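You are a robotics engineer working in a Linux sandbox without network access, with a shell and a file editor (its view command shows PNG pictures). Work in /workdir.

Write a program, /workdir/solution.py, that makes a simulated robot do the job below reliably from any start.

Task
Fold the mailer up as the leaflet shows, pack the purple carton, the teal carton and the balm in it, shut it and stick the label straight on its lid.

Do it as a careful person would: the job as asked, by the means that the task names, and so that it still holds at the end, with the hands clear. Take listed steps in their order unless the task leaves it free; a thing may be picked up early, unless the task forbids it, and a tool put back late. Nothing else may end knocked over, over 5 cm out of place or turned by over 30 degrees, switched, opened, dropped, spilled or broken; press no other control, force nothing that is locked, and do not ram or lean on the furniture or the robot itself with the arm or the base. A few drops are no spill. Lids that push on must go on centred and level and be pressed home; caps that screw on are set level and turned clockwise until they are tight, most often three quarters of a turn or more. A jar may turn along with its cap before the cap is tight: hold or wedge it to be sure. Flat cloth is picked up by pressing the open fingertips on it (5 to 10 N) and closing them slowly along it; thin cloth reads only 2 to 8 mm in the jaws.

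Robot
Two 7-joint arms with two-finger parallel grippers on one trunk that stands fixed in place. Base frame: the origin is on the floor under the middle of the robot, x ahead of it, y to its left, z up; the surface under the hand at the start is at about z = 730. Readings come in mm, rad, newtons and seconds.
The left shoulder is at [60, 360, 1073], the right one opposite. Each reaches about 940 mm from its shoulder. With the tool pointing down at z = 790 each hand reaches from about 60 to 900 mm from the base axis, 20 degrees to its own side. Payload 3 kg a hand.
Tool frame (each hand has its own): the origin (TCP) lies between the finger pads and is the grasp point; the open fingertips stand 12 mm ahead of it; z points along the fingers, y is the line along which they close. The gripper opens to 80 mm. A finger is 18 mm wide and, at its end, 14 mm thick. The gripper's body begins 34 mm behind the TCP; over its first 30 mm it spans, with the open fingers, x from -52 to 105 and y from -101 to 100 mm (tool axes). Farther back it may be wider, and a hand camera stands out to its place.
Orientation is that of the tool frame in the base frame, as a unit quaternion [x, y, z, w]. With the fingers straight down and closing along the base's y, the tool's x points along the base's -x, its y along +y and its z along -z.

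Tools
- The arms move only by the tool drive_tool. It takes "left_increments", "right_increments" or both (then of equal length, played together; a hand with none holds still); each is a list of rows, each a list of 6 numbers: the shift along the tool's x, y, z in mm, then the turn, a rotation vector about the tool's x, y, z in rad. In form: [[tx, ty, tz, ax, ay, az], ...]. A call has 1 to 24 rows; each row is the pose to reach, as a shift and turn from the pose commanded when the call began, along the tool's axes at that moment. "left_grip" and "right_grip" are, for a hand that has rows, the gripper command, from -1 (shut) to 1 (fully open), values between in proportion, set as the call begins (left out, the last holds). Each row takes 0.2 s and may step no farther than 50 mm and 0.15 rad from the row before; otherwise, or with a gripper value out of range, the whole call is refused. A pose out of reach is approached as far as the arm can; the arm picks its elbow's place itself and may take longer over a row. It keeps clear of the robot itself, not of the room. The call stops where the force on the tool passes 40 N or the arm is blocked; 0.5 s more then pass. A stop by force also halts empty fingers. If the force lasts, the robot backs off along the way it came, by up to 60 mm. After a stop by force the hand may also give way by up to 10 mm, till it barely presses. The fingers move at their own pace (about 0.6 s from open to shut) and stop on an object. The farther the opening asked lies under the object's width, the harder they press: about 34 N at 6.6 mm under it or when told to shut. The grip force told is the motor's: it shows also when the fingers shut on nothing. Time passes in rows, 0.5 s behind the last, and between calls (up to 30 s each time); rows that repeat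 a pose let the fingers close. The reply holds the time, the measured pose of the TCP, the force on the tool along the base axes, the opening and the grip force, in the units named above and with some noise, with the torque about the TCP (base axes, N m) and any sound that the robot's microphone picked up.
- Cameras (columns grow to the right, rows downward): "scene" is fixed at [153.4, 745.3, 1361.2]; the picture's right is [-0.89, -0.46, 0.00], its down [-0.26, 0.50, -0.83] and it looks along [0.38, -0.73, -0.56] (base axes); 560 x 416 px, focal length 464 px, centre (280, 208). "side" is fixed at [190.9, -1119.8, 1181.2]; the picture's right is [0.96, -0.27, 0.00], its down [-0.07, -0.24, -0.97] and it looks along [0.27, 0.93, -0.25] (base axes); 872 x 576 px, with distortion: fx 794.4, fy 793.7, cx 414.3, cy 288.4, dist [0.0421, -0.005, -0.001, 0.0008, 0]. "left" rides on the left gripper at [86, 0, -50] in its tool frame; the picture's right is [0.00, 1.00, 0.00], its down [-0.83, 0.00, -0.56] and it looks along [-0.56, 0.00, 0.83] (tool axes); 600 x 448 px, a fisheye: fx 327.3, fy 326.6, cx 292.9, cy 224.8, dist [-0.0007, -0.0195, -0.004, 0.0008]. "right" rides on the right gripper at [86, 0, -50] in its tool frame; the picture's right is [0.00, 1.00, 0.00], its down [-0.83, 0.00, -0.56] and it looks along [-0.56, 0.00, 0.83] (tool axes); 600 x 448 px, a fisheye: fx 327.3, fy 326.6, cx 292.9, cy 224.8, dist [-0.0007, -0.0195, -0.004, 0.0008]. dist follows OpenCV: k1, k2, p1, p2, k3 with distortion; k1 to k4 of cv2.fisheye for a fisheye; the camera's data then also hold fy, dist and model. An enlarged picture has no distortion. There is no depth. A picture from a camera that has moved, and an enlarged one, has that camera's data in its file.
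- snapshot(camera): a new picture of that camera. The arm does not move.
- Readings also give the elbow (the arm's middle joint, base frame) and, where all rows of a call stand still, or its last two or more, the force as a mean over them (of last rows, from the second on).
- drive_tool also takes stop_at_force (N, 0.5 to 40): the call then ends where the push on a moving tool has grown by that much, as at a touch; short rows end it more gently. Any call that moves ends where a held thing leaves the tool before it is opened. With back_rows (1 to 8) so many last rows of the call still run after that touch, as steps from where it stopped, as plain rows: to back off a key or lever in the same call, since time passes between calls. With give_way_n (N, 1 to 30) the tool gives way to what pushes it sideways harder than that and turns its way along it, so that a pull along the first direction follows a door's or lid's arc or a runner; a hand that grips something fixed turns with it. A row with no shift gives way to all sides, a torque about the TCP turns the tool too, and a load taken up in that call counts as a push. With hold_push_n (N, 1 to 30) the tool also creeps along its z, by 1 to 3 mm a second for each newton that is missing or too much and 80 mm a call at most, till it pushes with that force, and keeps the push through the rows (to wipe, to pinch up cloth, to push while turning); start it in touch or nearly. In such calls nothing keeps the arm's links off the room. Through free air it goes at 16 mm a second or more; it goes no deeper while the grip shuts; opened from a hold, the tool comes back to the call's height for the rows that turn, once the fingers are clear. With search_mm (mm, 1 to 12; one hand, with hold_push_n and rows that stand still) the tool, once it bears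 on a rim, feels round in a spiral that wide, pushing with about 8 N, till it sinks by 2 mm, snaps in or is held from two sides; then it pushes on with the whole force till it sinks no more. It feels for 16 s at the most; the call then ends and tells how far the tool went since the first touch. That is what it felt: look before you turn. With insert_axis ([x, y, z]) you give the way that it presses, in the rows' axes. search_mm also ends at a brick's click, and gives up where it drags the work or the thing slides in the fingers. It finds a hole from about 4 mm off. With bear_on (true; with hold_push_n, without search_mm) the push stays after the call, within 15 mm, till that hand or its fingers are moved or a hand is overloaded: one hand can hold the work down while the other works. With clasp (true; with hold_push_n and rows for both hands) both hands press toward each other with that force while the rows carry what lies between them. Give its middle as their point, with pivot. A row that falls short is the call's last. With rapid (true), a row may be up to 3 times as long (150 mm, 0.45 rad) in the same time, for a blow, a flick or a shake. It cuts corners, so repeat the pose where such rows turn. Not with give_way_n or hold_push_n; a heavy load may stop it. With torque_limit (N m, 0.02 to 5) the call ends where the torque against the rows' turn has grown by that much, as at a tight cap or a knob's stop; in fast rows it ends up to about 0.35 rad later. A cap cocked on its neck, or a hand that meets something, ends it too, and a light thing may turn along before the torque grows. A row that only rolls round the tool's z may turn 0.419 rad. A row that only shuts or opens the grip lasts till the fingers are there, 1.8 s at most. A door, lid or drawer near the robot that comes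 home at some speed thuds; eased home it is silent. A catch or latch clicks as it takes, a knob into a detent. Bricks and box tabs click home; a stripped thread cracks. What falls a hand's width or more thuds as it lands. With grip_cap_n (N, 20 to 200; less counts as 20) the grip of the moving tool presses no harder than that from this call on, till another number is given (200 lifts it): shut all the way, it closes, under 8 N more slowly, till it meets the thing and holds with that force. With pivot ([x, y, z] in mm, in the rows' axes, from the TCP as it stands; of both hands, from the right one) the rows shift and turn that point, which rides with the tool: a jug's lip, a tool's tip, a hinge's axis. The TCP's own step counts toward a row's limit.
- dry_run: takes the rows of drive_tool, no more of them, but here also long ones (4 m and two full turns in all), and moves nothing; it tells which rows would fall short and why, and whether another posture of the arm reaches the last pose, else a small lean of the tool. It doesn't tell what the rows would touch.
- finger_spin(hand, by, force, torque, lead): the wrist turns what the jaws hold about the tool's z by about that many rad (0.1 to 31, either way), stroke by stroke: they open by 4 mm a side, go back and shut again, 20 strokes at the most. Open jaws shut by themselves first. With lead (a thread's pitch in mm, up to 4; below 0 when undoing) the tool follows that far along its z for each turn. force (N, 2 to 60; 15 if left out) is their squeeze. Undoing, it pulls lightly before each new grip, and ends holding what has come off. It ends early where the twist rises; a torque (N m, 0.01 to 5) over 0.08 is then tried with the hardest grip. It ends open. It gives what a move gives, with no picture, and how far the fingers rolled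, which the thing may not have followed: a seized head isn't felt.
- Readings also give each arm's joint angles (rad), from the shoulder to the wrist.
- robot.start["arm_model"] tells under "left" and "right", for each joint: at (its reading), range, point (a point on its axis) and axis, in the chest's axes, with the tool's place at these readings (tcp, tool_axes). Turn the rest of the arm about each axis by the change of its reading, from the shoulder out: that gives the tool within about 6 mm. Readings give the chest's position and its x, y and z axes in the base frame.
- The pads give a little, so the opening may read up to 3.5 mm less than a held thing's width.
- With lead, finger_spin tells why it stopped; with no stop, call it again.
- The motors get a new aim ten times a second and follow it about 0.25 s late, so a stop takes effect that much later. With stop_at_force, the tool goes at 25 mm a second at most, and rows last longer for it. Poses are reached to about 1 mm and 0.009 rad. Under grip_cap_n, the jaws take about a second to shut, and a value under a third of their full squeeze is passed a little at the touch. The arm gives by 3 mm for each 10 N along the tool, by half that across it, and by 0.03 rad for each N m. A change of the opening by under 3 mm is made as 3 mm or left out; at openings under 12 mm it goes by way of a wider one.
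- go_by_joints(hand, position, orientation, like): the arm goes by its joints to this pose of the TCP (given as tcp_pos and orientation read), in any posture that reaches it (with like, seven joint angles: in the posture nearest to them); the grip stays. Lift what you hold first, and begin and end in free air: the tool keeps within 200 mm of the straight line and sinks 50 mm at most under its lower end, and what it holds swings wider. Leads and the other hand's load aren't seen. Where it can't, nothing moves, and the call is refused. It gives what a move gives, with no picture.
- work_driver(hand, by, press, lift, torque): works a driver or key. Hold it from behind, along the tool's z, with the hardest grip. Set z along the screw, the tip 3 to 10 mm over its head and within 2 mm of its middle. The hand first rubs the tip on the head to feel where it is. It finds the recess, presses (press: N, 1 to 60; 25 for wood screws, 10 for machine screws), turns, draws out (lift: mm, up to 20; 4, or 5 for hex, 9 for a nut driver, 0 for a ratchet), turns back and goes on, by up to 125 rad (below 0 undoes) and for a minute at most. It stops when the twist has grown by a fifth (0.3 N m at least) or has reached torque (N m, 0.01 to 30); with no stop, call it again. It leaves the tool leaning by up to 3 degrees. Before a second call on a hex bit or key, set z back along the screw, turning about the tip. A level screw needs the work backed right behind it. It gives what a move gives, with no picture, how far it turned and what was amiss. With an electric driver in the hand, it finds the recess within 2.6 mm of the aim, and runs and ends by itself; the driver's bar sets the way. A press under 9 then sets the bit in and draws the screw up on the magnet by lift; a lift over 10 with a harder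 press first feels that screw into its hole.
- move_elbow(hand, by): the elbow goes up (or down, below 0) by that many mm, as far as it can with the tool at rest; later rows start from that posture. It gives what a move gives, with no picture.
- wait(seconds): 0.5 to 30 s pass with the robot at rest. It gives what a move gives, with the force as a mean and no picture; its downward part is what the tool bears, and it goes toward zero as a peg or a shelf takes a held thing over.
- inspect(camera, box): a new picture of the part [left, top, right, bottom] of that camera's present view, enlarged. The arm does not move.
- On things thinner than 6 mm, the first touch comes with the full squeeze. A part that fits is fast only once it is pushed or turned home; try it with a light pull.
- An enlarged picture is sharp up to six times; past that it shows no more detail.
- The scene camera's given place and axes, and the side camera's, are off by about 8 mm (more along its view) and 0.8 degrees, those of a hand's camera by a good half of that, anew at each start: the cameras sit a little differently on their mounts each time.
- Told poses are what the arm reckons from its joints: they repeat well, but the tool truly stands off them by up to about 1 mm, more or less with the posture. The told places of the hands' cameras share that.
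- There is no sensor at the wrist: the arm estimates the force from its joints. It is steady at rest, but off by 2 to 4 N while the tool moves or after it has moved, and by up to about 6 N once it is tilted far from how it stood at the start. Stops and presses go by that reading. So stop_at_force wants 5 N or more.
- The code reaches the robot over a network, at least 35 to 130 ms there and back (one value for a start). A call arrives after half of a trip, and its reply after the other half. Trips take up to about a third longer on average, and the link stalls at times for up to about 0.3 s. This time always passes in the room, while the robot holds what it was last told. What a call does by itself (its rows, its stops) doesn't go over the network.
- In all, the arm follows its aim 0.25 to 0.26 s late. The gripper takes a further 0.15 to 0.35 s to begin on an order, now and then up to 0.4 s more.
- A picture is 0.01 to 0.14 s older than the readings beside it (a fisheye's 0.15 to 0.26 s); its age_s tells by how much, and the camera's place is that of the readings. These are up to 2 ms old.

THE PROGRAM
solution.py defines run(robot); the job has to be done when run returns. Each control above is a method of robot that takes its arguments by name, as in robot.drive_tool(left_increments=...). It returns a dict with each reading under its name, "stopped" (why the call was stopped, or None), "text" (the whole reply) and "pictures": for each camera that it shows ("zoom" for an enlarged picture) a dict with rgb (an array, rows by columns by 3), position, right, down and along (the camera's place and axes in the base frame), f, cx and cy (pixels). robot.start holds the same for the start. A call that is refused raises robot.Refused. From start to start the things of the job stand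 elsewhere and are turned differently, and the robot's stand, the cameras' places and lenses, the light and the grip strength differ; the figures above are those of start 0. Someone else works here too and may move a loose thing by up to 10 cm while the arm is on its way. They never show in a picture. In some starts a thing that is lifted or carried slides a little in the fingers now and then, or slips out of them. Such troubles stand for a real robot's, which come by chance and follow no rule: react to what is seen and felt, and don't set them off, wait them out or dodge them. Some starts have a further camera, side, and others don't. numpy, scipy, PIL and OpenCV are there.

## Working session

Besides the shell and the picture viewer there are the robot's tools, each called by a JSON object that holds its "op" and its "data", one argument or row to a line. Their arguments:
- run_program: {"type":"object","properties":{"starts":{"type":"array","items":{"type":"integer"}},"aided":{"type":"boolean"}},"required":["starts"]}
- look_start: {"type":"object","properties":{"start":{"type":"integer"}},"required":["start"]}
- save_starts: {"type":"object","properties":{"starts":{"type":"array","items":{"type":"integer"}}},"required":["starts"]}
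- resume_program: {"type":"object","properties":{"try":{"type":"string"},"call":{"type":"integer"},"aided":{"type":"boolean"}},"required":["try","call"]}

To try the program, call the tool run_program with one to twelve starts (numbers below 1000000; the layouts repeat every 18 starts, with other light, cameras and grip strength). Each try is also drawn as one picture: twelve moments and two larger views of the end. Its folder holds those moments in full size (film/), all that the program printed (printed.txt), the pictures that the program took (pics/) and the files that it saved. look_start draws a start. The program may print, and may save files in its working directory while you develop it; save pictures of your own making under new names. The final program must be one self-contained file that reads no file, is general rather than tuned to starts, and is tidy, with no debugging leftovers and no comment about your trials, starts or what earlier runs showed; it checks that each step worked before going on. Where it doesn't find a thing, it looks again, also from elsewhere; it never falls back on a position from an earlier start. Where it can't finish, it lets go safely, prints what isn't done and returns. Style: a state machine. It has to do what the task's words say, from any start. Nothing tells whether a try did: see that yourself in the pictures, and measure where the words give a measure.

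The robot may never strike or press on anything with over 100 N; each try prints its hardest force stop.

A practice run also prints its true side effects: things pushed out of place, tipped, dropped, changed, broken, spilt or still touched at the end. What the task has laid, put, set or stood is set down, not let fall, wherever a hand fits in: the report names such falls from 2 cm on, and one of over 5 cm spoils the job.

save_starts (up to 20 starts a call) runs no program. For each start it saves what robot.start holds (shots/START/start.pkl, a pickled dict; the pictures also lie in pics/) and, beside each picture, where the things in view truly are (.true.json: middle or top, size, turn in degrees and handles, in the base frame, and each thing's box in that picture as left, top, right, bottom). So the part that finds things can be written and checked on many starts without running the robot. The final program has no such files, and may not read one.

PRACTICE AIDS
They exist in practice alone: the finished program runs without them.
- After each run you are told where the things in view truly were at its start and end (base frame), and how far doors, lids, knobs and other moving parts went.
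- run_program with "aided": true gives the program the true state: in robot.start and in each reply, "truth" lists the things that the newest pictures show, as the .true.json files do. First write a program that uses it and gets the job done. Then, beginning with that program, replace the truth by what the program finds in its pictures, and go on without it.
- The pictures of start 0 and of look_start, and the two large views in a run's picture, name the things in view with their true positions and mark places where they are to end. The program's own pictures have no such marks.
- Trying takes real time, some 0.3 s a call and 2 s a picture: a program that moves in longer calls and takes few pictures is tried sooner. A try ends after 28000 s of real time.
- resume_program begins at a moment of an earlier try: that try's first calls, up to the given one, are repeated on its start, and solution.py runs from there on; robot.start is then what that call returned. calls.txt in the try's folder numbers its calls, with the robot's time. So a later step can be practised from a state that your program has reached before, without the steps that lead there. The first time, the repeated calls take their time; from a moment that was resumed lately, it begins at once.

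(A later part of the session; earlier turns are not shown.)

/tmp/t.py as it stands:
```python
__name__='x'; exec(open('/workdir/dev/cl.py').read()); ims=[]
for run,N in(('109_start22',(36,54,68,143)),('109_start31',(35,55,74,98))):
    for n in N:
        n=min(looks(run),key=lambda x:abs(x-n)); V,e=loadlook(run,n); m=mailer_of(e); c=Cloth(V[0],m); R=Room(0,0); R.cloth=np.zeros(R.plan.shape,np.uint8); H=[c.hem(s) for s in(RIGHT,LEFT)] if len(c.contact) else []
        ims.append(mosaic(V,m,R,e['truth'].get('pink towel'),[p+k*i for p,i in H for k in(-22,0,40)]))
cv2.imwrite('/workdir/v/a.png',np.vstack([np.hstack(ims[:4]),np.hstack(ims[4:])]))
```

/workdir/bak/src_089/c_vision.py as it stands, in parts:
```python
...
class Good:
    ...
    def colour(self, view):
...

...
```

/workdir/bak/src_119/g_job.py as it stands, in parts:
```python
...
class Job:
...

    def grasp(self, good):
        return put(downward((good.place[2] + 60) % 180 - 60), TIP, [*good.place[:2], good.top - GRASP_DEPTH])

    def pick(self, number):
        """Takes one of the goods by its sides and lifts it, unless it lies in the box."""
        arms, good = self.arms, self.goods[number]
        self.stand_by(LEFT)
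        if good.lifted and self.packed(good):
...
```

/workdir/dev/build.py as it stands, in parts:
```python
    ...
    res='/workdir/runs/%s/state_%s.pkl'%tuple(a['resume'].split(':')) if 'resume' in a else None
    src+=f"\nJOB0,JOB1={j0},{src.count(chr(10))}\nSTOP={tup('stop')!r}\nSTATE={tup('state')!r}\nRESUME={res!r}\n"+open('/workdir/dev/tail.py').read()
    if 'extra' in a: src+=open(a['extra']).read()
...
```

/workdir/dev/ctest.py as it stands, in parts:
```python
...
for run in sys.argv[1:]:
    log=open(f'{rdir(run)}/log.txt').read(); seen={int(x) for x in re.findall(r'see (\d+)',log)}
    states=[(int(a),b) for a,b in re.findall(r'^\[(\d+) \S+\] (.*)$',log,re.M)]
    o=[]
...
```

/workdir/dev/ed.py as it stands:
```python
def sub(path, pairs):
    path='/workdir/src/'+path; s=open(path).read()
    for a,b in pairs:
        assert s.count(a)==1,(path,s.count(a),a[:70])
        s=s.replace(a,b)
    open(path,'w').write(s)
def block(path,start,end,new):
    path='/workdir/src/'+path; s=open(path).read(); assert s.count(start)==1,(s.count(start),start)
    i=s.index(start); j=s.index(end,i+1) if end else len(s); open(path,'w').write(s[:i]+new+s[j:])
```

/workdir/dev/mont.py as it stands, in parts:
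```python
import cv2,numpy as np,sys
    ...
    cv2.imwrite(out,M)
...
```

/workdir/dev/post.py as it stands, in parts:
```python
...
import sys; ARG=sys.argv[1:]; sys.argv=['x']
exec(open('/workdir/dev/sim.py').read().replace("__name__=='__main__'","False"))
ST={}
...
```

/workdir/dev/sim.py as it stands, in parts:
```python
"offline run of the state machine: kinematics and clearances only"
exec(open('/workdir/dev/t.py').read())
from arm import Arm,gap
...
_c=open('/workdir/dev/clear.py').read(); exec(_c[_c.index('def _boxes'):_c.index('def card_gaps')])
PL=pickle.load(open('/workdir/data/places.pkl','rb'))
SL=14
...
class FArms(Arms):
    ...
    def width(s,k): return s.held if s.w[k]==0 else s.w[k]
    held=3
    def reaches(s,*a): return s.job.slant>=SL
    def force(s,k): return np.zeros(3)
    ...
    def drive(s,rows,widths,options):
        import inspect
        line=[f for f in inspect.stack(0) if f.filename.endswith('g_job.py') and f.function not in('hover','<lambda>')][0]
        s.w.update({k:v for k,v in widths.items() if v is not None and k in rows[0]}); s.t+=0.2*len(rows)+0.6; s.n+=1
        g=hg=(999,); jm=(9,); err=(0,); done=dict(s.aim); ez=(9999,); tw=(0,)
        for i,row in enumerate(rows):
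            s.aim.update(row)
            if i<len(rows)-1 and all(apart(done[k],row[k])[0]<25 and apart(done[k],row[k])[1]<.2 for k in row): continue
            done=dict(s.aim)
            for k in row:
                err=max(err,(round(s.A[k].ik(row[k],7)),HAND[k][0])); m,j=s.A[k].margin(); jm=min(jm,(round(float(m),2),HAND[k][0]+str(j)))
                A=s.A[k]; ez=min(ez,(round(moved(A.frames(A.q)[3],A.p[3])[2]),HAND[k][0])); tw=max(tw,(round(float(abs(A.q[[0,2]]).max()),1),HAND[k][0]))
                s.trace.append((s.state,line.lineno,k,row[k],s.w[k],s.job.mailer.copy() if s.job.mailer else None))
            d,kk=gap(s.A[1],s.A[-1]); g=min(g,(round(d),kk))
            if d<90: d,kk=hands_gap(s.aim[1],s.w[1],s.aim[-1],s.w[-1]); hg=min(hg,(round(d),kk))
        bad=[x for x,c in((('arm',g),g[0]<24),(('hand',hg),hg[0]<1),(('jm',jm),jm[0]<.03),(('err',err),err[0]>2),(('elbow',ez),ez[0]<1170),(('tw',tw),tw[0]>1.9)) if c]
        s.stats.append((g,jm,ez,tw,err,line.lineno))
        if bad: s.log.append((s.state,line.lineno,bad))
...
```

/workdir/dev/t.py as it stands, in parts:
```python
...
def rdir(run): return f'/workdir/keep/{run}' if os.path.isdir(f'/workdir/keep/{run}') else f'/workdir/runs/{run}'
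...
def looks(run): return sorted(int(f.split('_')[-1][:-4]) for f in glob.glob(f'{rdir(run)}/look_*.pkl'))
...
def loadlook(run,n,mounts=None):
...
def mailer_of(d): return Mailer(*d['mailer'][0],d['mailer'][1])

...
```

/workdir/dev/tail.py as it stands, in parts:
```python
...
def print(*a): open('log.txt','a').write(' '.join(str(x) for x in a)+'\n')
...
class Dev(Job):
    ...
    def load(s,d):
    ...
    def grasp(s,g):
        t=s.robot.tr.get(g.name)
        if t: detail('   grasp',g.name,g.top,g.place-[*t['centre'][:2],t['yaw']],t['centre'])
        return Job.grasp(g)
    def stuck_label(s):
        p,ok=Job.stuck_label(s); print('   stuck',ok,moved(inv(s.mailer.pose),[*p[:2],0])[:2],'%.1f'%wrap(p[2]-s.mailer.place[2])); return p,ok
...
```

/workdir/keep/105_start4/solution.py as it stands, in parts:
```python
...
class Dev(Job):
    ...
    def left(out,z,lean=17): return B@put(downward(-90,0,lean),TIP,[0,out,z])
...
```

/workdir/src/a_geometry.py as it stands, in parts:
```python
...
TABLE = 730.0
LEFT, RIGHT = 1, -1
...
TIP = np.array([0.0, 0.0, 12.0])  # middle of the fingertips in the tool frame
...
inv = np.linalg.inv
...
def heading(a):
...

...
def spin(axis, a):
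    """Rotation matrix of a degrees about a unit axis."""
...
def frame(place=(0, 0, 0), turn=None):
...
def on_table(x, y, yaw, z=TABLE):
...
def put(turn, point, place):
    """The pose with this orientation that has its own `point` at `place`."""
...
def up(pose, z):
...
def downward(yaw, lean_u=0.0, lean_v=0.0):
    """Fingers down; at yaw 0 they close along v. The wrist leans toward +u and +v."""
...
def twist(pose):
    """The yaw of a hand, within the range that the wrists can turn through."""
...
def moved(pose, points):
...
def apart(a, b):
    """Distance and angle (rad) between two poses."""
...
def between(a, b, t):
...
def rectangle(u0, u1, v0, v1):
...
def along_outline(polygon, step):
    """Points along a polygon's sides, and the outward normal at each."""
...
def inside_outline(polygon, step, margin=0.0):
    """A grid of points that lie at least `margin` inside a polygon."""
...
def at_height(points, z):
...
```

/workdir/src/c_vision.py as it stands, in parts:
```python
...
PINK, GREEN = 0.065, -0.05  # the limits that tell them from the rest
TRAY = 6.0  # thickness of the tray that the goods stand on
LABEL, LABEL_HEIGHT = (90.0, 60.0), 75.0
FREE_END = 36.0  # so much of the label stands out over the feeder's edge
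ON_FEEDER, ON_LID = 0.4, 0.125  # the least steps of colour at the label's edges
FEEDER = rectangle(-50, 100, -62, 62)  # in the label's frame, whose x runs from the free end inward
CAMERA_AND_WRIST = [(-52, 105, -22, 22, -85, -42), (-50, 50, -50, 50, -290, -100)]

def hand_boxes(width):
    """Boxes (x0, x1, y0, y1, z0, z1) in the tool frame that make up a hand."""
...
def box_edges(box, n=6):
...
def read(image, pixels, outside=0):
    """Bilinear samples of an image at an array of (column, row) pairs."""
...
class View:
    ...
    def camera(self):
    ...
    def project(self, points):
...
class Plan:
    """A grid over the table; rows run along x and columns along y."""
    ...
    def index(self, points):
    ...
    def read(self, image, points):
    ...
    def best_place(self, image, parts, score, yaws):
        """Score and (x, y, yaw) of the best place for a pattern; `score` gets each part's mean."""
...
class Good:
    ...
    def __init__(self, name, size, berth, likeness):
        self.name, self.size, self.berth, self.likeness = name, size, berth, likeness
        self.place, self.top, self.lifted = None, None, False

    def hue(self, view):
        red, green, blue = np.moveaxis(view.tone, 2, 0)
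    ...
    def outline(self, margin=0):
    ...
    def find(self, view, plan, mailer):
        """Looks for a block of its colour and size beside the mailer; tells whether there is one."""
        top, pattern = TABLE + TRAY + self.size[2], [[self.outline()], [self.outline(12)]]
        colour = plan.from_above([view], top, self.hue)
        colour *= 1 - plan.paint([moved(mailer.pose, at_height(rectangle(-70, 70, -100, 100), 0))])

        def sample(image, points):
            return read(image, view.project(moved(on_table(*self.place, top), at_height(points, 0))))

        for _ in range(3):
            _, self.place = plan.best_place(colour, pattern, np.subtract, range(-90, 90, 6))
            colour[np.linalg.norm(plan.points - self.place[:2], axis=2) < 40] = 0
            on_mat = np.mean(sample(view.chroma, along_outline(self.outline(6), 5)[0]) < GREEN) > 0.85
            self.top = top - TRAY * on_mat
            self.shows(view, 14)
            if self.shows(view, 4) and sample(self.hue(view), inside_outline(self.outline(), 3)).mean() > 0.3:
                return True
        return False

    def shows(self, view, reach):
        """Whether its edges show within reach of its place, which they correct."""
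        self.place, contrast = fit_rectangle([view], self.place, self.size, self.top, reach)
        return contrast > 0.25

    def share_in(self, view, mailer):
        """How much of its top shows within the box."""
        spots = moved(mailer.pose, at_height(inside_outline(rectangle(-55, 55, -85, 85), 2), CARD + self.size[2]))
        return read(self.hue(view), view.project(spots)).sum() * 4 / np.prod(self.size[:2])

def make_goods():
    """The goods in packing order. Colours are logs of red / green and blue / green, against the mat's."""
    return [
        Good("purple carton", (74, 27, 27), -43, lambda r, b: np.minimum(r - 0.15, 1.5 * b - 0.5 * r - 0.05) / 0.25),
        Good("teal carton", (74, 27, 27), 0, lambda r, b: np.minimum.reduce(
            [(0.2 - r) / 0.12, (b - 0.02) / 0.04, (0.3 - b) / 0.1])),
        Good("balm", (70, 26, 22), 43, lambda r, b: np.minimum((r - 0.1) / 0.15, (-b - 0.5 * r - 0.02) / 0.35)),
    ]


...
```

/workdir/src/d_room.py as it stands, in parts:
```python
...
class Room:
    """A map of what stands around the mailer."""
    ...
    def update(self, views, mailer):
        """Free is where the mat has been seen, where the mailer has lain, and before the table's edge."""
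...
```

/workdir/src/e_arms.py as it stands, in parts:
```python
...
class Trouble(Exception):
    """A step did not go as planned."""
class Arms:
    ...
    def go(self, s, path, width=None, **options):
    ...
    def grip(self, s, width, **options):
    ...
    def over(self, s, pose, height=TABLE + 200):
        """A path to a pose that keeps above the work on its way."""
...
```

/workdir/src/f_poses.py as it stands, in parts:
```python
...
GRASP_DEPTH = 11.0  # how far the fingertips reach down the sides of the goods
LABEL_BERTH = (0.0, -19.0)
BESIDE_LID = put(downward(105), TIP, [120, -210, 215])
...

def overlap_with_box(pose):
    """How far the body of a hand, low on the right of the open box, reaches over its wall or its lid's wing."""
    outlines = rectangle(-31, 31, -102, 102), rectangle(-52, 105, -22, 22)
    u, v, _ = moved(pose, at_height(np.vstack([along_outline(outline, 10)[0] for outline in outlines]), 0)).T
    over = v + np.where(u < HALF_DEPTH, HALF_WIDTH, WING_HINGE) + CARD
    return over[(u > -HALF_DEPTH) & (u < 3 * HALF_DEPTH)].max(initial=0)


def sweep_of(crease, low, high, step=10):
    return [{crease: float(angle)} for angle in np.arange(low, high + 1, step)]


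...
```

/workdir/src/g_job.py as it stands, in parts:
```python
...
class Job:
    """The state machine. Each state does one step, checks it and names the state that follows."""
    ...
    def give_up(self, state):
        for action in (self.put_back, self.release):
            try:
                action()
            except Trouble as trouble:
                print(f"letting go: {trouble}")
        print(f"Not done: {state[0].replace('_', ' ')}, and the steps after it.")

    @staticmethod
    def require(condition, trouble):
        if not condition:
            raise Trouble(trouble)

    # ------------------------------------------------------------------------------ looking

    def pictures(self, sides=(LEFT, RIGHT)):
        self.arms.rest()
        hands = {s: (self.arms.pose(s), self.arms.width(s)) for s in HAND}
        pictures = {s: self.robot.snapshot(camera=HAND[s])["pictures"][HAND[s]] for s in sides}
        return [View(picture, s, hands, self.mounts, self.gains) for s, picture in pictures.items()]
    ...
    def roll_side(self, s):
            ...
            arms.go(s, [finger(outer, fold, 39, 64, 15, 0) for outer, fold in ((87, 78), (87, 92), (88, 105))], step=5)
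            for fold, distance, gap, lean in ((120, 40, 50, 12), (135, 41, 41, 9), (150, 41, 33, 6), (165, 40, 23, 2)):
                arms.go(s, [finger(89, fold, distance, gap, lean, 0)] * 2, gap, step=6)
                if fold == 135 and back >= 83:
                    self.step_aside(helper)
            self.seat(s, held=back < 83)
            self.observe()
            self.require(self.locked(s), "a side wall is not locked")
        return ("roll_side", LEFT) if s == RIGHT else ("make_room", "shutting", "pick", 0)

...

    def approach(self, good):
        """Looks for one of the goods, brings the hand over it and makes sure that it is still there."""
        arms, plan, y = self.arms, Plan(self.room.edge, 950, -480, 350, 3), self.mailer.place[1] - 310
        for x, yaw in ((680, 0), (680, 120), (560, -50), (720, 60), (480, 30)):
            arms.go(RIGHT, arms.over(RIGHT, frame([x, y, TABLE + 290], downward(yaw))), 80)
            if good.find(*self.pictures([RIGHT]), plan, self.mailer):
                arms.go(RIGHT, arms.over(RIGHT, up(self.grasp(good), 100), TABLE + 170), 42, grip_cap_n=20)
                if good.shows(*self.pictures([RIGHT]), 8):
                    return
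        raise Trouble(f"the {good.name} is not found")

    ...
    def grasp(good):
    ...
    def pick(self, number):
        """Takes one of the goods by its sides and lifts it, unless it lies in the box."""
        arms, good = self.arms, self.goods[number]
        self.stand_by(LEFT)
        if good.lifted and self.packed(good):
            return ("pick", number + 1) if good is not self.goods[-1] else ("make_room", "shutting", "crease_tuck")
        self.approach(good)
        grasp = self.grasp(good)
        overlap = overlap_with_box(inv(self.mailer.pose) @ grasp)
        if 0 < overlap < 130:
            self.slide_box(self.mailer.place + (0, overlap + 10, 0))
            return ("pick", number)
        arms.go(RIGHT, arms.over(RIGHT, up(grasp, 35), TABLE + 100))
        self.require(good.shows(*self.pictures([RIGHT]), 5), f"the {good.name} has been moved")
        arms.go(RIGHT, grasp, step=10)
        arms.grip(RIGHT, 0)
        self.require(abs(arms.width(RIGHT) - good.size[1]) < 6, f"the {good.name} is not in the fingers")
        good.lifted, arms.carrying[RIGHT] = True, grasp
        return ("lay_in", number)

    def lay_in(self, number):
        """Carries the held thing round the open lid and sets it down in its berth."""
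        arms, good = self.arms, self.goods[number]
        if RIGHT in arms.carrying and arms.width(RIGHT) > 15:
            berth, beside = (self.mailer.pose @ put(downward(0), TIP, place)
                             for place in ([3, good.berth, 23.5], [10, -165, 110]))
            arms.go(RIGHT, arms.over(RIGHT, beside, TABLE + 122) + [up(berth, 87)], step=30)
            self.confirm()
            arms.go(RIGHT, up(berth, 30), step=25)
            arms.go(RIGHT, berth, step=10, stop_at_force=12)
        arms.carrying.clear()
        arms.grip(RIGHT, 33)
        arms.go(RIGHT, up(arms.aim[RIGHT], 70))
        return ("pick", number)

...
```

```bash
cd /workdir && cat > dev/gtest.py <<'E'
exec(open('/workdir/dev/t.py').read())
PL=pickle.load(open('/workdir/data/places.pkl','rb'))
tr=PL[13][2]
for k in ('label feeder','label','goods board','balm','teal carton'): print({a:b for a,b in tr[k].items() if a not in('box',)})
P=np.vstack([box_edges(b,22) for b in hand_boxes(42)+CAMERA_AND_WRIST])
for n in range(18):
    place,room,tr=PL[n]; R=Room(0,0); R.__dict__.update(room); box=on_table(*R.best_place('shutting'))
    F=inv(on_table(*R.label)); o=f'{n} box {box[:2,3]} feeder uv {moved(inv(box),tr["label feeder"]["centre"])[:2].round()}'
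    for g in make_goods():
        t=tr[g.name]; g.place=np.array([*t['centre'][:2],t['yaw']]); g.top=736+g.size[2]; G=Job.grasp(g); B=box@put(downward(0),TIP,[10,-165,110]); C=box@put(downward(0),TIP,[5,-112,110])
        o+=' '
        for Q in [between(G,B,k/10) for k in range(11)]+[between(B,C,k/2) for k in(1,2)]:
            Q=up(Q,TABLE+g.size[2]-11+12-Q[2,3]); x,y,z=moved(F@Q,P).T
            o+='#' if ((x>-45)&(x<88)&(abs(y)<58)&(z<77)).any() else '.'
    print(o)
E
python dev/gtest.py
```

```text
Traceback (most recent call last):
  File "/workdir/dev/gtest.py", line 4, in <module>
    for k in ('label feeder','label','goods board','balm','teal carton'): print({a:b for a,b in tr[k].items() if a not in('box',)})
                                                                                                ~~^^^
KeyError: 'label feeder'
```

```bash
cd /workdir && sed -i "s/^tr=PL\[13\]\[2\]/tr=pickle.load(open('runs\/127_start265\/look_551.pkl','rb'))['truth']/; s/tr\[\"label feeder\"\]\[\"centre\"\]/moved(inv(F),[38,0,0])/" dev/gtest.py && python dev/gtest.py
```

```text
Traceback (most recent call last):
  File "/workdir/dev/gtest.py", line 4, in <module>
    for k in ('label feeder','label','goods board','balm','teal carton'): print({a:b for a,b in tr[k].items() if a not in('box',)})
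                                                                                                ~~^^^
KeyError: 'label feeder'
```

```bash
cd /workdir && python - <<'E'
import glob,json
seen={}
for f in glob.glob('shots/*/pics/*.true.json'):
    j=json.load(open(f))
    for t in (j if isinstance(j,list) else j['things']):
        if t['name'] in('label feeder','label','goods board','balm','teal carton'): seen.setdefault(t['name'],t)
for t in seen.values(): print(t)
E
sed -i '/^for k in (.label feeder/d' dev/gtest.py; python dev/gtest.py
```

```text
{'name': 'teal carton', 'centre': [711.0, -220.0, 749.0], 'size': [74.0, 27.0, 27.0], 'yaw': 91.0, 'tilt': 0, 'foot_top_z': [736.0, 763.0], 'box': [552, 352, 594, 391]}
{'name': 'balm', 'centre': [767.0, -219.0, 747.0], 'size': [70.0, 26.0, 22.0], 'yaw': 88.0, 'tilt': 0, 'foot_top_z': [736.0, 758.0], 'box': [587, 350, 625, 386]}
{'name': 'label', 'centre': [420.0, -307.0, 805.0], 'size': [60.0, 90.0, 0.0], 'yaw': -84.0, 'tilt': 0, 'foot_top_z': [804.0, 806.0], 'box': [359, 376, 442, 411]}
{'name': 'label feeder', 'centre': [457.0, -303.0, 767.0], 'size': [120.0, 118.0, 75.0], 'yaw': -84.0, 'tilt': 0, 'foot_top_z': [730.0, 805.0], 'box': [371, 361, 489, 468]}
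{'name': 'goods board', 'centre': [643.0, -72.0, 733.0], 'size': [110.0, 165.0, 6.0], 'yaw': -75.0, 'tilt': 0, 'foot_top_z': [730.0, 736.0], 'box': [568, 435, 791, 514]}
0 box [460. 125.] feeder uv [ -13. -302.] .........###. ......#.####. ......######.
1 box [455. 115.] feeder uv [ -53. -417.] ...#......... ............. .............
2 box [465. 135.] feeder uv [  22. -321.] .....######.. ...####.###.. ..#########..
3 box [460. 115.] feeder uv [  -2. -414.] ............. ............. .............
4 box [460. 140.] feeder uv [ -33. -293.] .....#######. ....##..####. ........####.
5 box [460. 115.] feeder uv [-115. -358.] ............. ............. .............
6 box [440. 105.] feeder uv [ -76. -292.] ......##..#.. ..........#.. ..........#..
7 box [460. 130.] feeder uv [  23. -312.] ......######. .....#######. .....#######.
8 box [455. 110.] feeder uv [ -50. -284.] ........####. .......##.##. ......###.##.
9 box [460. 140.] feeder uv [ -68. -257.] ......####### .....######## ....#####.###
10 box [460. 180.] feeder uv [ -56. -260.] .......###### ......####### .....########
11 box [455. 115.] feeder uv [ -65. -323.] ............. ............. ......##.....
12 box [460. 140.] feeder uv [  -6. -296.] .....#######. .....#######. .......#####.
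13 box [460. 150.] feeder uv [ -50. -308.] ..........#.. .......#..#.. .....###..#..
14 box [460. 170.] feeder uv [ -93. -231.] ........###.. ........###.. .......####..
15 box [460. 115.] feeder uv [  -9. -365.] ...###....... ....##....... .....#.......
16 box [460. 115.] feeder uv [ 105. -358.] ..#######.... ....####..... .....###.....
17 box [460. 125.] feeder uv [ -43. -271.] ......####### ......####### ......##.####
```

```bash
cd /workdir && cat > dev/gtest2.py <<'E'
exec(open('/workdir/dev/t.py').read())
PL=pickle.load(open('/workdir/data/places.pkl','rb')); rng=np.random.default_rng(0)
P={w:np.vstack([box_edges(b,22) for b in hand_boxes(w)+CAMERA_AND_WRIST]) for w in(42,80)}
def hits(Q,w,I,b):
    x,y,z=moved(I@Q,P[w]).T; return ((x>b[0])&(x<b[1])&(y>b[2])&(y<b[3])&(z<b[4])).any()
FB=(-50,101,-64,64,79); BOX=[(-67,67,-104,104,68),(60,245,-94,94,135),(240,305,-86,86,100)]
C=Counter()
for n in range(18):
    place,room,tr=PL[n]; R=Room(0,0); R.__dict__.update(room); box=on_table(*R.best_place('shutting')); F=inv(on_table(*R.label))
    for g in make_goods():
        t=tr[g.name]; g.place=np.array([*t['centre'][:2],t['yaw']]); g.top=736+g.size[2]; G=Job.grasp(g); B=box@put(downward(0),TIP,[10,-165,110]); E=box@put(downward(0),TIP,[5,-118,110])
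        if hits(G,42,F,FB): print('plain blocked',n,g.name)
        for Q in [between(G,B,k/10) for k in range(11)]+[between(B,E,k/2) for k in(1,2)]:
            xy=Q[:2,3]+rng.normal(0,8,2); yaw=twist(Q)+rng.normal(0,10); z=TABLE+g.size[2]-11
            fp=moved(on_table(*xy,yaw),at_height(along_outline(g.outline(),5)[0],1))
            if any(((a[:,0]>b[0]+4)&(a[:,0]<b[1]-4)&(a[:,1]>b[2]+4)&(a[:,1]<b[3]-4)).any() for a,b in((moved(F,fp),FB),(moved(inv(box),fp),BOX[0]))): C['on obstacle']+=1; continue
            def pose(turn,lean,roll=0,off=0):
                a=(yaw+turn+60)%360-60
                if a>200: return None
                return put(downward(a)@spin((0,1,0),lean)@spin((1,0,0),roll),TIP,[*(xy+off*heading(yaw)),z])
            def ok(cands,w,slide):
                I=inv(frame([0,slide,0])@box)
                return any(Q is not None and not hits(Q,w,F,FB) and not any(hits(Q,w,I,b) for b in BOX) and moved(Q,P[w])[:,2].min()>TABLE+2 for Q in cands)
            plain=put(downward((yaw+60)%180-60),TIP,[*xy,z])
            C['all']+=1
            if not hits(plain,42,F,FB): C['plain' if ok([plain],42,0) else 'plain after slide']+=1; continue
            C['blocked']+=1
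            S={'cross':([pose(t,l) for t in(0,180) for l in(0,15,30)],42),
               'cross+off':([pose(t,l,0,o) for t in(0,180) for l in(0,15,30) for o in(0,22,-22)],42),
               'cross+off+roll':([pose(t,l,r,o) for t in(0,180) for l in(0,15,30) for o in(0,22,-22) for r in(0,14,-14)],42),
               'length':([pose(t,l) for t in(90,270) for l in(0,15,30)],80)}
            for sl in(0,60,120):
                r={k:ok(*v,sl) for k,v in S.items()}
                for k in r: C[k,sl]+=r[k]
                C['cross|length',sl]+=r['cross'] or r['length']; C['off|length',sl]+=r['cross+off'] or r['length']
for k in sorted(C,key=str): print(k,C[k])
print(moved(put(downward(0)@spin((0,1,0),20),TIP,[0,0,0]),[[86,0,-50],[0,0,-100]]))
E
python dev/gtest2.py
```

```text
plain blocked 1 purple carton
plain blocked 2 balm
('cross', 0) 67
('cross', 120) 216
('cross', 60) 190
('cross+off', 0) 81
('cross+off', 120) 248
('cross+off', 60) 223
('cross+off+roll', 0) 135
('cross+off+roll', 120) 277
('cross+off+roll', 60) 257
('cross|length', 0) 114
('cross|length', 120) 289
('cross|length', 60) 289
('length', 0) 81
('length', 120) 219
('length', 60) 217
('off|length', 0) 119
('off|length', 120) 289
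('off|length', 60) 289
all 675
blocked 289
on obstacle 27
plain 246
plain after slide 140
[[-59.6   0.   87.7]
 [ 38.3   0.  105.2]]
```

```bash
cd /workdir && python - <<'E'
exec(open('/workdir/dev/ed.py').read())
sub('c_vision.py',[
('''        def sample(image, points):
            return read(image, view.project(moved(on_table(*self.place, top), at_height(points, 0))))

        for _ in range(3):
            _, self.place = plan.best_place(colour, pattern, np.subtract, range(-90, 90, 6))
            colour[np.linalg.norm(plan.points - self.place[:2], axis=2) < 40] = 0
            on_mat = np.mean(sample(view.chroma, along_outline(self.outline(6), 5)[0]) < GREEN) > 0.85
            self.top = top - TRAY * on_mat
            self.shows(view, 14)
            if self.shows(view, 4) and sample(self.hue(view), inside_outline(self.outline(), 3)).mean() > 0.3:
                return True
        return False

    def shows(self, view, reach):
        """Whether its edges show within reach of its place, which they correct."""
        self.place, contrast = fit_rectangle([view], self.place, self.size, self.top, reach)
        return contrast > 0.25
''','''        for _ in range(3):
            self.place, self.top = plan.best_place(colour, pattern, np.subtract, range(-90, 90, 6))[1], top
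            colour[np.linalg.norm(plan.points - self.place[:2], axis=2) < 40] = 0
            self.shows(view, 14)
            if self.shows(view, 4):
                return True
        return False

    def shows(self, view, reach):
        """Whether its edges and colour show within reach of its place. They correct that place and its height."""
        eye, fits = view.camera[:3, 3], []
        for floor in FLOORS:
            top = TABLE + floor + self.size[2]
            guess = eye[:2] + (self.place[:2] - eye[:2]) * (eye[2] - top) / (eye[2] - self.top)
            fits.append((*fit_rectangle([view], [*guess, self.place[2]], self.size, top, reach), top))
        self.place, contrast, self.top = max(fits, key=lambda fit: fit[1])
        face = moved(on_table(*self.place, self.top), at_height(inside_outline(self.outline(), 3), 0))
        return contrast > 0.25 and read(self.hue(view), view.project(face)).mean() > 0.3
'''),
('''rectangle(-70, 70, -100, 100), 0))])

        for''','''rectangle(-70, 70, -100, 100), 0))])
        for'''),
("LABEL, LABEL_HEIGHT =","FLOORS = (0.0, TRAY, TRAY + 25)  # a thing may lie on the mat, on the tray or on the other goods\nLABEL, LABEL_HEIGHT ="),
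])
E
cat > dev/gtest3.py <<'E'
"offline: find + close looks of the goods against the truth"
exec(open('/workdir/dev/t.py').read())
import re
_fr=fit_rectangle; CS=[]
def fit_rectangle(*a,**k): r=_fr(*a,**k); CS.append(r[1]); return r
for run in sys.argv[1:]:
    log=open(f'{rdir(run)}/log.txt').read(); states=[(int(a),b.split()) for a,b in re.findall(r'^\[(\d+) \S+\] (.*)$',log,re.M)]
    M={int(l.split()[0]):l.split() for l in open(f'{rdir(run)}/moves.txt') if l[0].isdigit()}; G=make_goods(); o=run[4:]; last=None
    for n in looks(run):
        st=[b for a,b in states if a<n][-1]
        if st[0]!='pick' or M.get(n-2,[0,0,0])[2] not in('approach','pick'): continue
        V,d=loadlook(run,n); g=G[int(st[1])]; z=d['hands'][-1][0][2,3]-TABLE; t=d['truth'].get(g.name); t0=time.time()
        ok=g.find(V[0],Plan(390,950,-480,350,3),mailer_of(d)) if z>200 else g.shows(V[0],8 if z>100 else 5)
        if g is not last: o+='\n   '+g.name[0]
        last=g
        if not ok and z>200: o+=' -' if not t else ' miss'; continue
        face=moved(on_table(*g.place,g.top),at_height(inside_outline(g.outline(),3),0)); hue=read(g.hue(V[0]),V[0].project(face)).mean()
        o+=f' |{"" if ok else "NO"} '+'/'.join('%d'%(100*c) for c in CS[-3:])+' h%d'%(100*hue)
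        if t: o+=' e%.0f,%.0f,%.0f'%(*(g.place[:2]-t['centre'][:2]),g.top-t['foot_top_z'][1])+('m' if t['foot_top_z'][0]<733 else '')
    print(o)
E
python dev/gtest3.py 127_start265 127_start263 127_start264 125_start232 125_start243 119_start163 120_start172 127_start254 125_start237 2>&1 | cut -c1-330
```

```text
start265
   p | 59/58/41 h95 e4,3,-6 | 48/41/31 h92 e-3,4,-6 | 81/108/39 h92 e-2,2,0
   t | 60/57/44 h94 e3,3,-6 | 73/70/27 h94 e-3,5,-6 | 93/122/39 h93 e-2,2,0
   b | 50/51/34 h99 e2,2,0 | 53/57/23 h99 e-2,3,0 | 66/99/32 h99 e-2,2,0 miss | 48/49/29 h99 e4,-4,6m | 48/35/14 h49 e3,2,0m miss miss miss | 56/55/29 h99 e1,2,0m | 107/66/26 h52 e3,2,0m |NO 99/51/13 h26 e4,2,0m miss miss miss | 56/54/31 h99 e0,2,0m | 106/67/26 h56 e3,1,0m |NO 101/52/13 h26 e3,2,0m miss miss miss | 31/30/25 h99 
start263
   p | 40/42/33 h88 e1,1,0 | 72/68/34 h91 e-2,3,-6 | 87/90/33 h90 e-2,0,0
   t | 58/52/28 h87 e2,1,-6 | 75/69/32 h92 e-2,3,-6 | 94/87/39 h90 e-2,3,-6 | 63/56/35 h89 e1,1,-6 | 77/70/27 h92 e-2,3,-6 | 93/84/38 h90 e-2,4,-6
   b | 41/41/37 h79 e2,14,0 |NO 21/19/14 h93 e-1,10,-6 | 49/49/45 h99 e-4,2,-6 | 71/65/33 h99 e-1,3,-6 | 78/75/28 h98 e-1,5,-6
start264
   p | 50/50/38 h94 e3,-0,-6 | 73/73/36 h92 e2,2,-6 | 75/75/41 h88 e-1,1,0
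   t | 77/67/34 h80 e4,0,-6 | 80/75/29 h89 e2,2,-6 | 62/71/32 h88 e-1,1,0 | 81/75/38 h88 e2,1,-6 | 84/87/25 h87 e-0,1,0 | 60/72/20 h77 e-1,2,0
   b | 57/55/41 h100 e3,1,-6 | 63/66/29 h98 e0,1,0 | 51/80/30 h75 e-0,1,0
start232
   p | 53/59/32 h79 e2,2,0 | 77/75/38 h92 e3,0,-6 | 82/65/39 h91 e5,-0,-6
   t | 80/83/39 h31 e0,2,0 | 86/78/31 h89 e3,0,-6 | 92/67/42 h92 e4,0,-6
   b miss | 59/59/36 h94 e-0,2,-6 | 70/70/35 h99 e4,0,-6 | 71/69/29 h98 e4,-0,-6
start243
   p | 70/66/56 h95 e2,2,-6 | 79/79/37 h92 e1,3,-6 | 71/77/32 h90 e-2,1,0
   t | 58/52/47 h90 e1,3,-6 | 88/87/31 h90 e1,3,-6 | 73/69/27 h91 e1,4,-6
   b miss | 56/57/32 h99 e-1,-1,0 | 65/69/33 h97 e-0,2,0 | 37/52/47 h80 e11,7,0 | 56/55/32 h99 e-4,2,-6 | 73/79/31 h96 e-0,2,0 | 63/78/26 h86 e-2,1,0
start163
   p | 52/54/56 h74 e0,4,25 |NO 9/8/9 h69 e-2,18,-6
   t | 59/56/47 h81 e3,-0,-6 | 83/60/35 h88 e-2,4,-6
   b | 56/55/36 h68 e3,-2,-6 | 47/46/24 h100 e-1,3,-6 miss | 50/50/28 h99 e1,-2,0m | 82/55/20 h50 e1,2,0m miss | 54/52/28 h99 e1,1,0m | 109/66/27 h49 e1,2,0m
start172
   p | 51/45/32 h95 e2,3,-6 | 55/51/34 h92 e-2,3,-6
   t | 51/45/29 h84 e2,2,-6 | 68/62/30 h92 e-2,4,-6
   b | 49/48/43 h99 e2,2,-6 | 53/50/26 h99 e-1,4,-6 | 51/51/43 h78 e12,-6,0m | 25/22/21 h80 e8,-0,-6m miss | 51/49/42 h95 e2,-1,-6m | 30/32/22 h96 e-3,2,0m | 52/51/43 h77 e12,-3,-6m |NO 23/19/22 h81 e8,1,-6m | 37/36/21 h95 e-6,2,-6m | 56/55/50 h94 e-0,0,-6m | 46/43/22 h99 e-3,4,-6m
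start254
   p | 61/61/30 h93 e1,1,0 | 84/82/41 h91 e-0,4,-6 | 87/91/50 h90 e-1,2,0
   t | 85/75/35 h91 e2,2,-6 | 92/87/31 h93 e-0,5,-6 | 87/94/53 h93 e-1,2,0
   b | 48/46/26 h100 e2,2,-6 | 64/63/29 h99 e-0,5,-6 | 75/85/37 h98 e-2,2,0
start237
   p | 61/63/35 h94 e2,1,0 | 50/49/36 h91 e-4,2,-6 | 66/109/35 h91 e-4,-1,0
   t | 93/84/41 h93 e4,1,-6 | 60/49/35 h90 e-3,2,-6 | 80/108/28 h91 e-4,-0,0
   b | 52/55/33 h99 e2,0,0 | 43/52/26 h94 e-4,1,0 | 52/86/27 h94 e-4,-0,0
```

```bash
cd /workdir && cp bak/src_127/c_vision.py src/ && python - <<'E'
exec(open('/workdir/dev/ed.py').read())
sub('c_vision.py',[
("        self.place, self.top, self.lifted = None, None, False\n","        self.place, self.top, self.lifted = None, None, False\n        self.floors = ()  # the heights of what it may lie on\n"),
('''            on_mat = np.mean(sample(view.chroma, along_outline(self.outline(6), 5)[0]) < GREEN) > 0.85
            self.top = top - TRAY * on_mat
''','''            on_mat = np.mean(sample(view.chroma, along_outline(self.outline(6), 5)[0]) < GREEN) > 0.55
            self.top, self.floors = top, (0, PILE) if self.lifted else (0,) if on_mat else (TRAY,)
'''),
('''        self.place, contrast = fit_rectangle([view], self.place, self.size, self.top, reach)
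        return contrast > 0.25
''','''        eye, fits = view.camera[:3, 3], []
        for floor in self.floors:
            top = TABLE + floor + self.size[2]
            guess = eye[:2] + (self.place[:2] - eye[:2]) * (eye[2] - top) / (eye[2] - self.top)
            place, contrast = fit_rectangle([view], [*guess, self.place[2]], self.size, top, reach)
            fits.append((contrast * (0.85 if floor == PILE else 1), top, place))
        contrast, self.top, self.place = max(fits)
        return contrast > 0.25
'''),
("TRAY = 6.0  # thickness of the tray that the goods stand on\n","TRAY, PILE = 6.0, 31.0  # heights of the tray that the goods stand on, and of the goods on it\n"),
("FEEDER = rectangle(-50, 100, -62, 62)  # in the label's frame, whose x runs from the free end inward\n","FEEDER = rectangle(-50, 100, -62, 62)  # in the label's frame, whose x runs from the free end inward\n"),
])
E
sed -i 's/t0=time.time()$/g.lifted=any(b==["lay_in",st[1]] for a,b in states if a<n)/; s/CS\[-3:\]/CS[-len(g.floors):]/' dev/gtest3.py
python dev/gtest3.py 127_start265 127_start263 127_start264 125_start232 125_start243 125_start240 119_start163 120_start172 127_start254 2>&1 | cut -c1-250; grep " pick " runs/127_start254/moves.txt runs/125_start217/moves.txt | cut -d: -f2 | cut -c1-80
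```

```text
start265
   p | 58 h95 e2,1,0 | 73 h94 e-2,2,0 | 110 h92 e-2,2,0
   t | 58 h91 e2,1,0 | 87 h94 e-2,2,0 | 121 h93 e-2,2,0
   b | 51 h99 e2,2,0 | 57 h99 e-2,3,0 | 99 h99 e-2,2,0 miss | 48/29 h99 e-0,0,0m | 97/20 h49 e3,2,0m miss miss miss | 56/29 h99 e1,2,0m | 107/26 h52 e3,2,0m | 99/13 h26 e4,2,0m miss miss miss | 56/31 h99 e0,2,0m | 106/26 h56 e3,1,0m | 101/13 h26 e3,2
start263
   p | 42 h88 e1,1,0 | 68 h91 e-1,1,0 | 88 h90 e-2,-0,0
   t | 52 h82 e1,-0,0 | 75 h91 e-2,1,0 | 85 h91 e-2,-0,0 | 63/35 h89 e1,1,-6 | 77/27 h92 e-2,3,-6 | 93/38 h90 e-2,4,-6
   b | 33 h79 e2,14,0 |NO 17 h91 e-1,6,0 | 48 h99 e-1,-0,0 | 69 h98 e-1,1,0 | 75 h98 e-2,0,0
start264
   p | 50 h94 e1,-0,0 | 78 h91 e-0,1,0 | 76 h88 e-1,1,0
   t | 67 h78 e2,-0,0 | 76 h87 e0,1,0 | 67 h84 e-0,1,0 | 81/38 h88 e2,1,-6 | 84/25 h90 e2,2,-6 | 62/19 h80 e2,2,-6
   b | 55 h99 e1,0,0 | 64 h98 e-0,2,0 | 79 h74 e-0,1,0
start232
   p | 59 h79 e2,2,0 | 75 h91 e2,2,0 | 65 h91 e1,3,0
   t | 83 h31 e0,2,0 | 78 h90 e1,3,0 | 66 h90 e1,3,0
   b miss | 59 h94 e-2,0,0 | 55 h97 e3,1,0 | 71 h97 e2,3,0
start243
   p | 66 h95 e1,2,0 | 77 h92 e-1,2,0 | 75 h91 e-2,1,0
   t | 52 h88 e1,1,0 | 78 h90 e-2,2,0 | 67 h88 e-2,1,0
   b miss | 57 h99 e-1,-1,0 | 69 h97 e-0,2,0 miss | 55 h99 e-1,-1,0 | 68 h97 e-1,2,0 | 78 h87 e-2,2,0
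start240
   p | 63 h93 e1,1,0 | 68 h88 e1,2,0 | 75 h74 e1,2,0
   t | 69 h81 e-0,0,0 | 74 h89 e1,1,0 | 72 h77 e1,2,0
   b miss | 54 h99 e-0,-0,0 | 72 h60 e2,2,0 | 88 h33 e2,2,0
start163
   p | 57 h90 e1,2,0 | 64 h91 e-2,2,0
   t | 56 h78 e2,1,0 | 76 h88 e-2,2,0
   b | 55 h68 e2,1,0 | 61 h99 e-1,2,0 miss | 50/28 h99 e1,-2,0m | 82/20 h50 e1,2,0m miss | 54/28 h99 e1,1,0m | 109/27 h49 e1,2,0m
start172
   p | 45 h93 e-0,1,0 | 67 h92 e-2,1,0
   t | 45 h80 e1,0,0 | 71 h91 e-2,2,0
   b | 48 h99 e1,0,0 | 53 h98 e-1,2,0 | 49/37 h79 e12,-3,-6m | 25/21 h78 e8,-1,-6m miss | 53/43 h93 e3,-1,-6m | 28/21 h99 e-3,4,-6m | 49/38 h78 e12,-3,-6m |NO 22/22 h80 e8,1,-6m | 37/21 h95 e-6,2,-6m | 56/50 h94 e-0,0,-6m | 46/22 h99 e-3,4,-6m
start254
   p | 61 h93 e1,1,0 | 82 h91 e-1,2,0 | 91 h91 e-1,2,0
   t | 75 h88 e1,1,0 | 99 h92 e-1,2,0 | 96 h92 e-2,2,0
   b | 46 h99 e1,2,0 | 66 h99 e-1,3,0 | 85 h97 e-1,2,0
317 537 pick 625  R[282 -309 57] F[0 2 0] w41.2
320 540 pick 627  R[282 -309 22] F[-1 0 0] w41.2
321 541 pick 628  R[282 -309 22] F[-1 0 0] w26.0
339 567 pick 625  R[228 -294 57] F[-1 0 -1] w43.7
342 570 pick 627  R[227 -293 22] F[2 1 0] w43.7
343 572 pick 628  R[227 -293 22] F[2 1 0] w26.0
361 597 pick 625  R[174 -279 52] F[2 0 -1] w41.6
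364 600 pick 627  R[173 -279 17] F[0 0 -1] w41.6
365 601 pick 628  R[173 -279 17] F[0 0 -1] w24.8
354 592 pick 614  R[124 -382 57] F[0 0 1] w42.2
357 595 pick 616  R[125 -382 22] F[1 0 1] w42.2
358 597 pick 617  R[124 -382 22] F[0 0 1] w25.8
381 631 pick 614  R[181 -390 57] F[0 -1 2] w41.8
384 634 pick 616  R[180 -390 22] F[0 1 2] w41.8
385 636 pick 617  R[180 -390 22] F[0 1 1] w25.8
409 672 pick 614  R[236 -397 53] F[0 1 0] w42.2
412 674 pick 616  R[236 -397 17] F[1 0 2] w42.2
413 676 pick 617  R[236 -397 17] F[1 0 2] w25.2
```

```bash
cd /workdir && python - <<'E'
exec(open('/workdir/dev/ed.py').read())
s=open('/workdir/src/f_poses.py').read()
a=s.index('def overlap_with_box'); b=s.index('def sweep_of')
s=s[:a]+'''def across(good, turn=0, lean=0, tilt=0, offset=0):
    """A pose that has one of the goods between the fingers, with the hand turned, leaning and off its middle."""
    axes = downward((good.place[2] + 60) % 180 - 60 + turn) @ spin((0, 1, 0), lean) @ spin((1, 0, 0), tilt)
    return put(axes, TIP, [*good.place[:2] + offset * heading(good.place[2]), good.top - GRASP_DEPTH])


def way_clear(pose, blocks):
    """How far a hand has to go to the right, or else up, to be clear of blocks (u0, u1, half width, height)."""
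    u, v, z = moved(pose, np.vstack([box_edges(box, 22) for box in hand_boxes(42) + CAMERA_AND_WRIST])).T
    depths = [np.column_stack([v + half, top - z])[(u0 < u) & (u < u1) & (np.abs(v) < half) & (z < top)]
              for u0, u1, half, top in blocks]
    return np.vstack(depths).max(0, initial=0)


def grasps(good, box, feeder):
    """Grasps of one of the goods, the best first, each with how far the box has to give way to the left."""
    ranked = []
    for turn, lean, tilt, offset in product((0, 180), (0, 14, 28), (0, 14, -14), (0, 18, -18)):
        grasp = across(good, turn, lean, tilt, offset)
        overlap, rise = way_clear(inv(box) @ grasp, OPEN_BOX)[0], way_clear(inv(feeder) @ grasp, FEEDER_AND_LABEL)[1]
        awkward = turn / 60 + lean / 7 + abs(tilt) / 1.5 + abs(offset) / 12
        ranked.append((awkward + 5 * (overlap > 0) + overlap / 15 + 5 * rise, grasp, overlap))
    return [way[1:] for way in sorted(ranked, key=lambda way: way[0]) if way[2] < 130 and twist(way[1]) > -70]


'''+s[b:]
s=s.replace('''LABEL_BERTH =''','''OPEN_BOX = [(-66, 66, 102, 67), (60, 245, 91, 140)]
FEEDER_AND_LABEL = [(-24, 100, 63, LABEL_HEIGHT + 2), (-50, 0, 35, LABEL_HEIGHT + 4)]
LABEL_BERTH =''')
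open('/workdir/src/f_poses.py','w').write(s)
sub('g_job.py',[
('''        for x, yaw in ((680, 0), (680, 120), (560, -50), (720, 60), (480, 30)):
            arms.go(RIGHT, arms.over(RIGHT, frame([x, y, TABLE + 290], downward(yaw))), 80)
''','''        lookouts = [(680, y, 0), (680, y, 120), (560, y, -50), (720, y, 60), (480, y, 30)]
        lookouts.insert(0 if good.lifted else 3, (490, y + 100, 0))
        for *place, yaw in lookouts:
            arms.go(RIGHT, arms.over(RIGHT, frame([*place, TABLE + 290], downward(yaw))), 80)
'''),
("up(self.grasp(good), 100)","up(across(good), 100)"),
('''    @staticmethod
    def grasp(good):
        return put(downward((good.place[2] + 60) % 180 - 60), TIP, [*good.place[:2], good.top - GRASP_DEPTH])
''','''    def grasp(self, good):
        """The best grasp that the arm reaches, and how far the box is in its way."""
        for grasp, overlap in grasps(good, self.mailer.pose, on_table(*self.room.label)):
            if self.arms.reaches(RIGHT, self.arms.over(RIGHT, grasp, TABLE + 140)):
                return grasp, overlap
        raise Trouble(f"the {good.name} is out of reach")
'''),
('''        grasp = self.grasp(good)
        overlap = overlap_with_box(inv(self.mailer.pose) @ grasp)
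        if 0 < overlap < 130:
''','''        grasp, overlap = self.grasp(good)
        if overlap:
'''),
('''        arms.go(RIGHT, arms.over(RIGHT, up(grasp, 35), TABLE + 100))
''','''        good.offset = moved(inv(grasp) @ across(good), TIP)[0]
        arms.go(RIGHT, arms.over(RIGHT, up(grasp, 35), TABLE + 140))
'''),
('''        arms.go(RIGHT, grasp, step=10)
        arms.grip(RIGHT, 0)
        self.require(abs(arms.width(RIGHT) - good.size[1]) < 6,''','''        arms.go(RIGHT, grasp, step=10, stop_at_force=10)
        arms.grip(RIGHT, 0)
        self.require(abs(arms.width(RIGHT) - good.size[1]) < 8,'''),
("([3, good.berth, 23.5], [10, -165, 110])","([3 + good.offset, good.berth, 23.5], [10, -165, 110])"),
])
sub('c_vision.py',[("        self.floors = ()  # the heights of what it may lie on\n","        self.floors = ()  # the heights of what it may lie on\n        self.offset = 0.0  # how far off its middle it is held\n")])
s=open('/workdir/dev/tail.py').read()
s=s.replace("        return Job.grasp(g)\n","        r=Job.grasp(s,g); d=inv(across(g))@r[0]\n        if r[1] or apart(r[0],across(g))[0]>.1 or apart(r[0],across(g))[1]>.1: print('   special grasp',np.degrees(Rotation.from_matrix(d[:3,:3]).as_euler('ZYX')),moved(d,TIP)-TIP,'overlap %.0f'%r[1])\n        return r\n")
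open('/workdir/dev/tail.py','w').write(s)
s=open('/workdir/dev/sim.py').read()
s=s.replace("def reaches(s,*a): return s.job.slant>=SL","def reaches(s,k,*a): return k==RIGHT or s.job.slant>=SL")
open('/workdir/dev/sim.py','w').write(s)
E
awk 'length>120' src/*.py; cat > dev/gtest2.py <<'E'
exec(open('/workdir/dev/t.py').read())
PL=pickle.load(open('/workdir/data/places.pkl','rb')); rng=np.random.default_rng(0)
C=Counter(); t0=time.time()
def kind(g,G): d=inv(across(g))@G; return tuple(int(round(abs(x))) for x in np.degrees(Rotation.from_matrix(d[:3,:3]).as_euler('ZYX')))+(int(round(abs(moved(d,TIP)[0]))),)
for n in range(18):
    place,room,tr=PL[n]; R=Room(0,0); R.__dict__.update(room); box=on_table(*R.best_place('shutting')); Fd=on_table(*R.label); F=inv(Fd)
    for g in make_goods():
        t=tr[g.name]; g.place=np.array([*t['centre'][:2],t['yaw']]); g.top=736+g.size[2]; G=across(g); B=box@put(downward(0),TIP,[10,-165,110]); E=box@put(downward(0),TIP,[5,-118,110])
        W=grasps(g,box,Fd)[0]
        if W[1] or any(kind(g,W[0])): print('not plain',n,g.name,kind(g,W[0]),W[1])
        for Q in [between(G,B,k/10) for k in range(11)]+[between(B,E,k/2) for k in(1,2)]:
            g.place=np.array([*Q[:2,3]+rng.normal(0,8,2),twist(Q)+rng.normal(0,10)]); g.top=TABLE+g.size[2]
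            fp=moved(on_table(*g.place),at_height(along_outline(g.outline(),5)[0],1))
            if any(((a[:,0]>b[0])&(a[:,0]<b[1])&(abs(a[:,1])<b[2])).any() for a,b in((moved(F,fp),(-21,97,60)),(moved(inv(box),fp),(-63,63,100)))): C['on obstacle']+=1; continue
            W=grasps(g,box,Fd)[0]; rise=way_clear(F@W[0],FEEDER_AND_LABEL)[1]
            C[kind(g,W[0])]+=1; C['slide',math.ceil(W[1]/30)*30]+=1; C['rise',math.ceil(rise/4)*4]+=1
print(time.time()-t0); print(*[f'{k}:{C[k]}' for k in sorted(C,key=str)])
E
python dev/gtest2.py
```

```text
not plain 1 purple carton (0, 0, 0, 18) 0.0
not plain 2 balm (0, 0, 0, 18) 0.0
not plain 4 balm (0, 0, 0, 0) 12.117087742537365
not plain 7 purple carton (0, 0, 0, 18) 0.0
not plain 9 balm (0, 0, 0, 0) 19.928402999184797
not plain 17 balm (0, 0, 0, 0) 14.004160035316403
92.9180097579956
('rise', 0):666 ('rise', 4):7 ('rise', 8):2 ('slide', 0):362 ('slide', 30):129 ('slide', 60):116 ('slide', 90):68 (0, 0, 0, 0):384 (0, 0, 0, 18):87 (0, 0, 14, 0):29 (0, 0, 14, 18):7 (0, 14, 0, 0):75 (0, 14, 0, 18):41 (0, 14, 14, 0):1 (0, 14, 14, 18):2 (0, 28, 0, 0):1 (0, 28, 0, 18):23 (0, 28, 14, 18):2 (180, 0, 0, 0):9 (180, 0, 0, 18):8 (180, 14, 0, 0):1 (180, 14, 0, 18):3 (180, 28, 0, 18):1 (180, 28, 14, 18):1 on obstacle:27
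```

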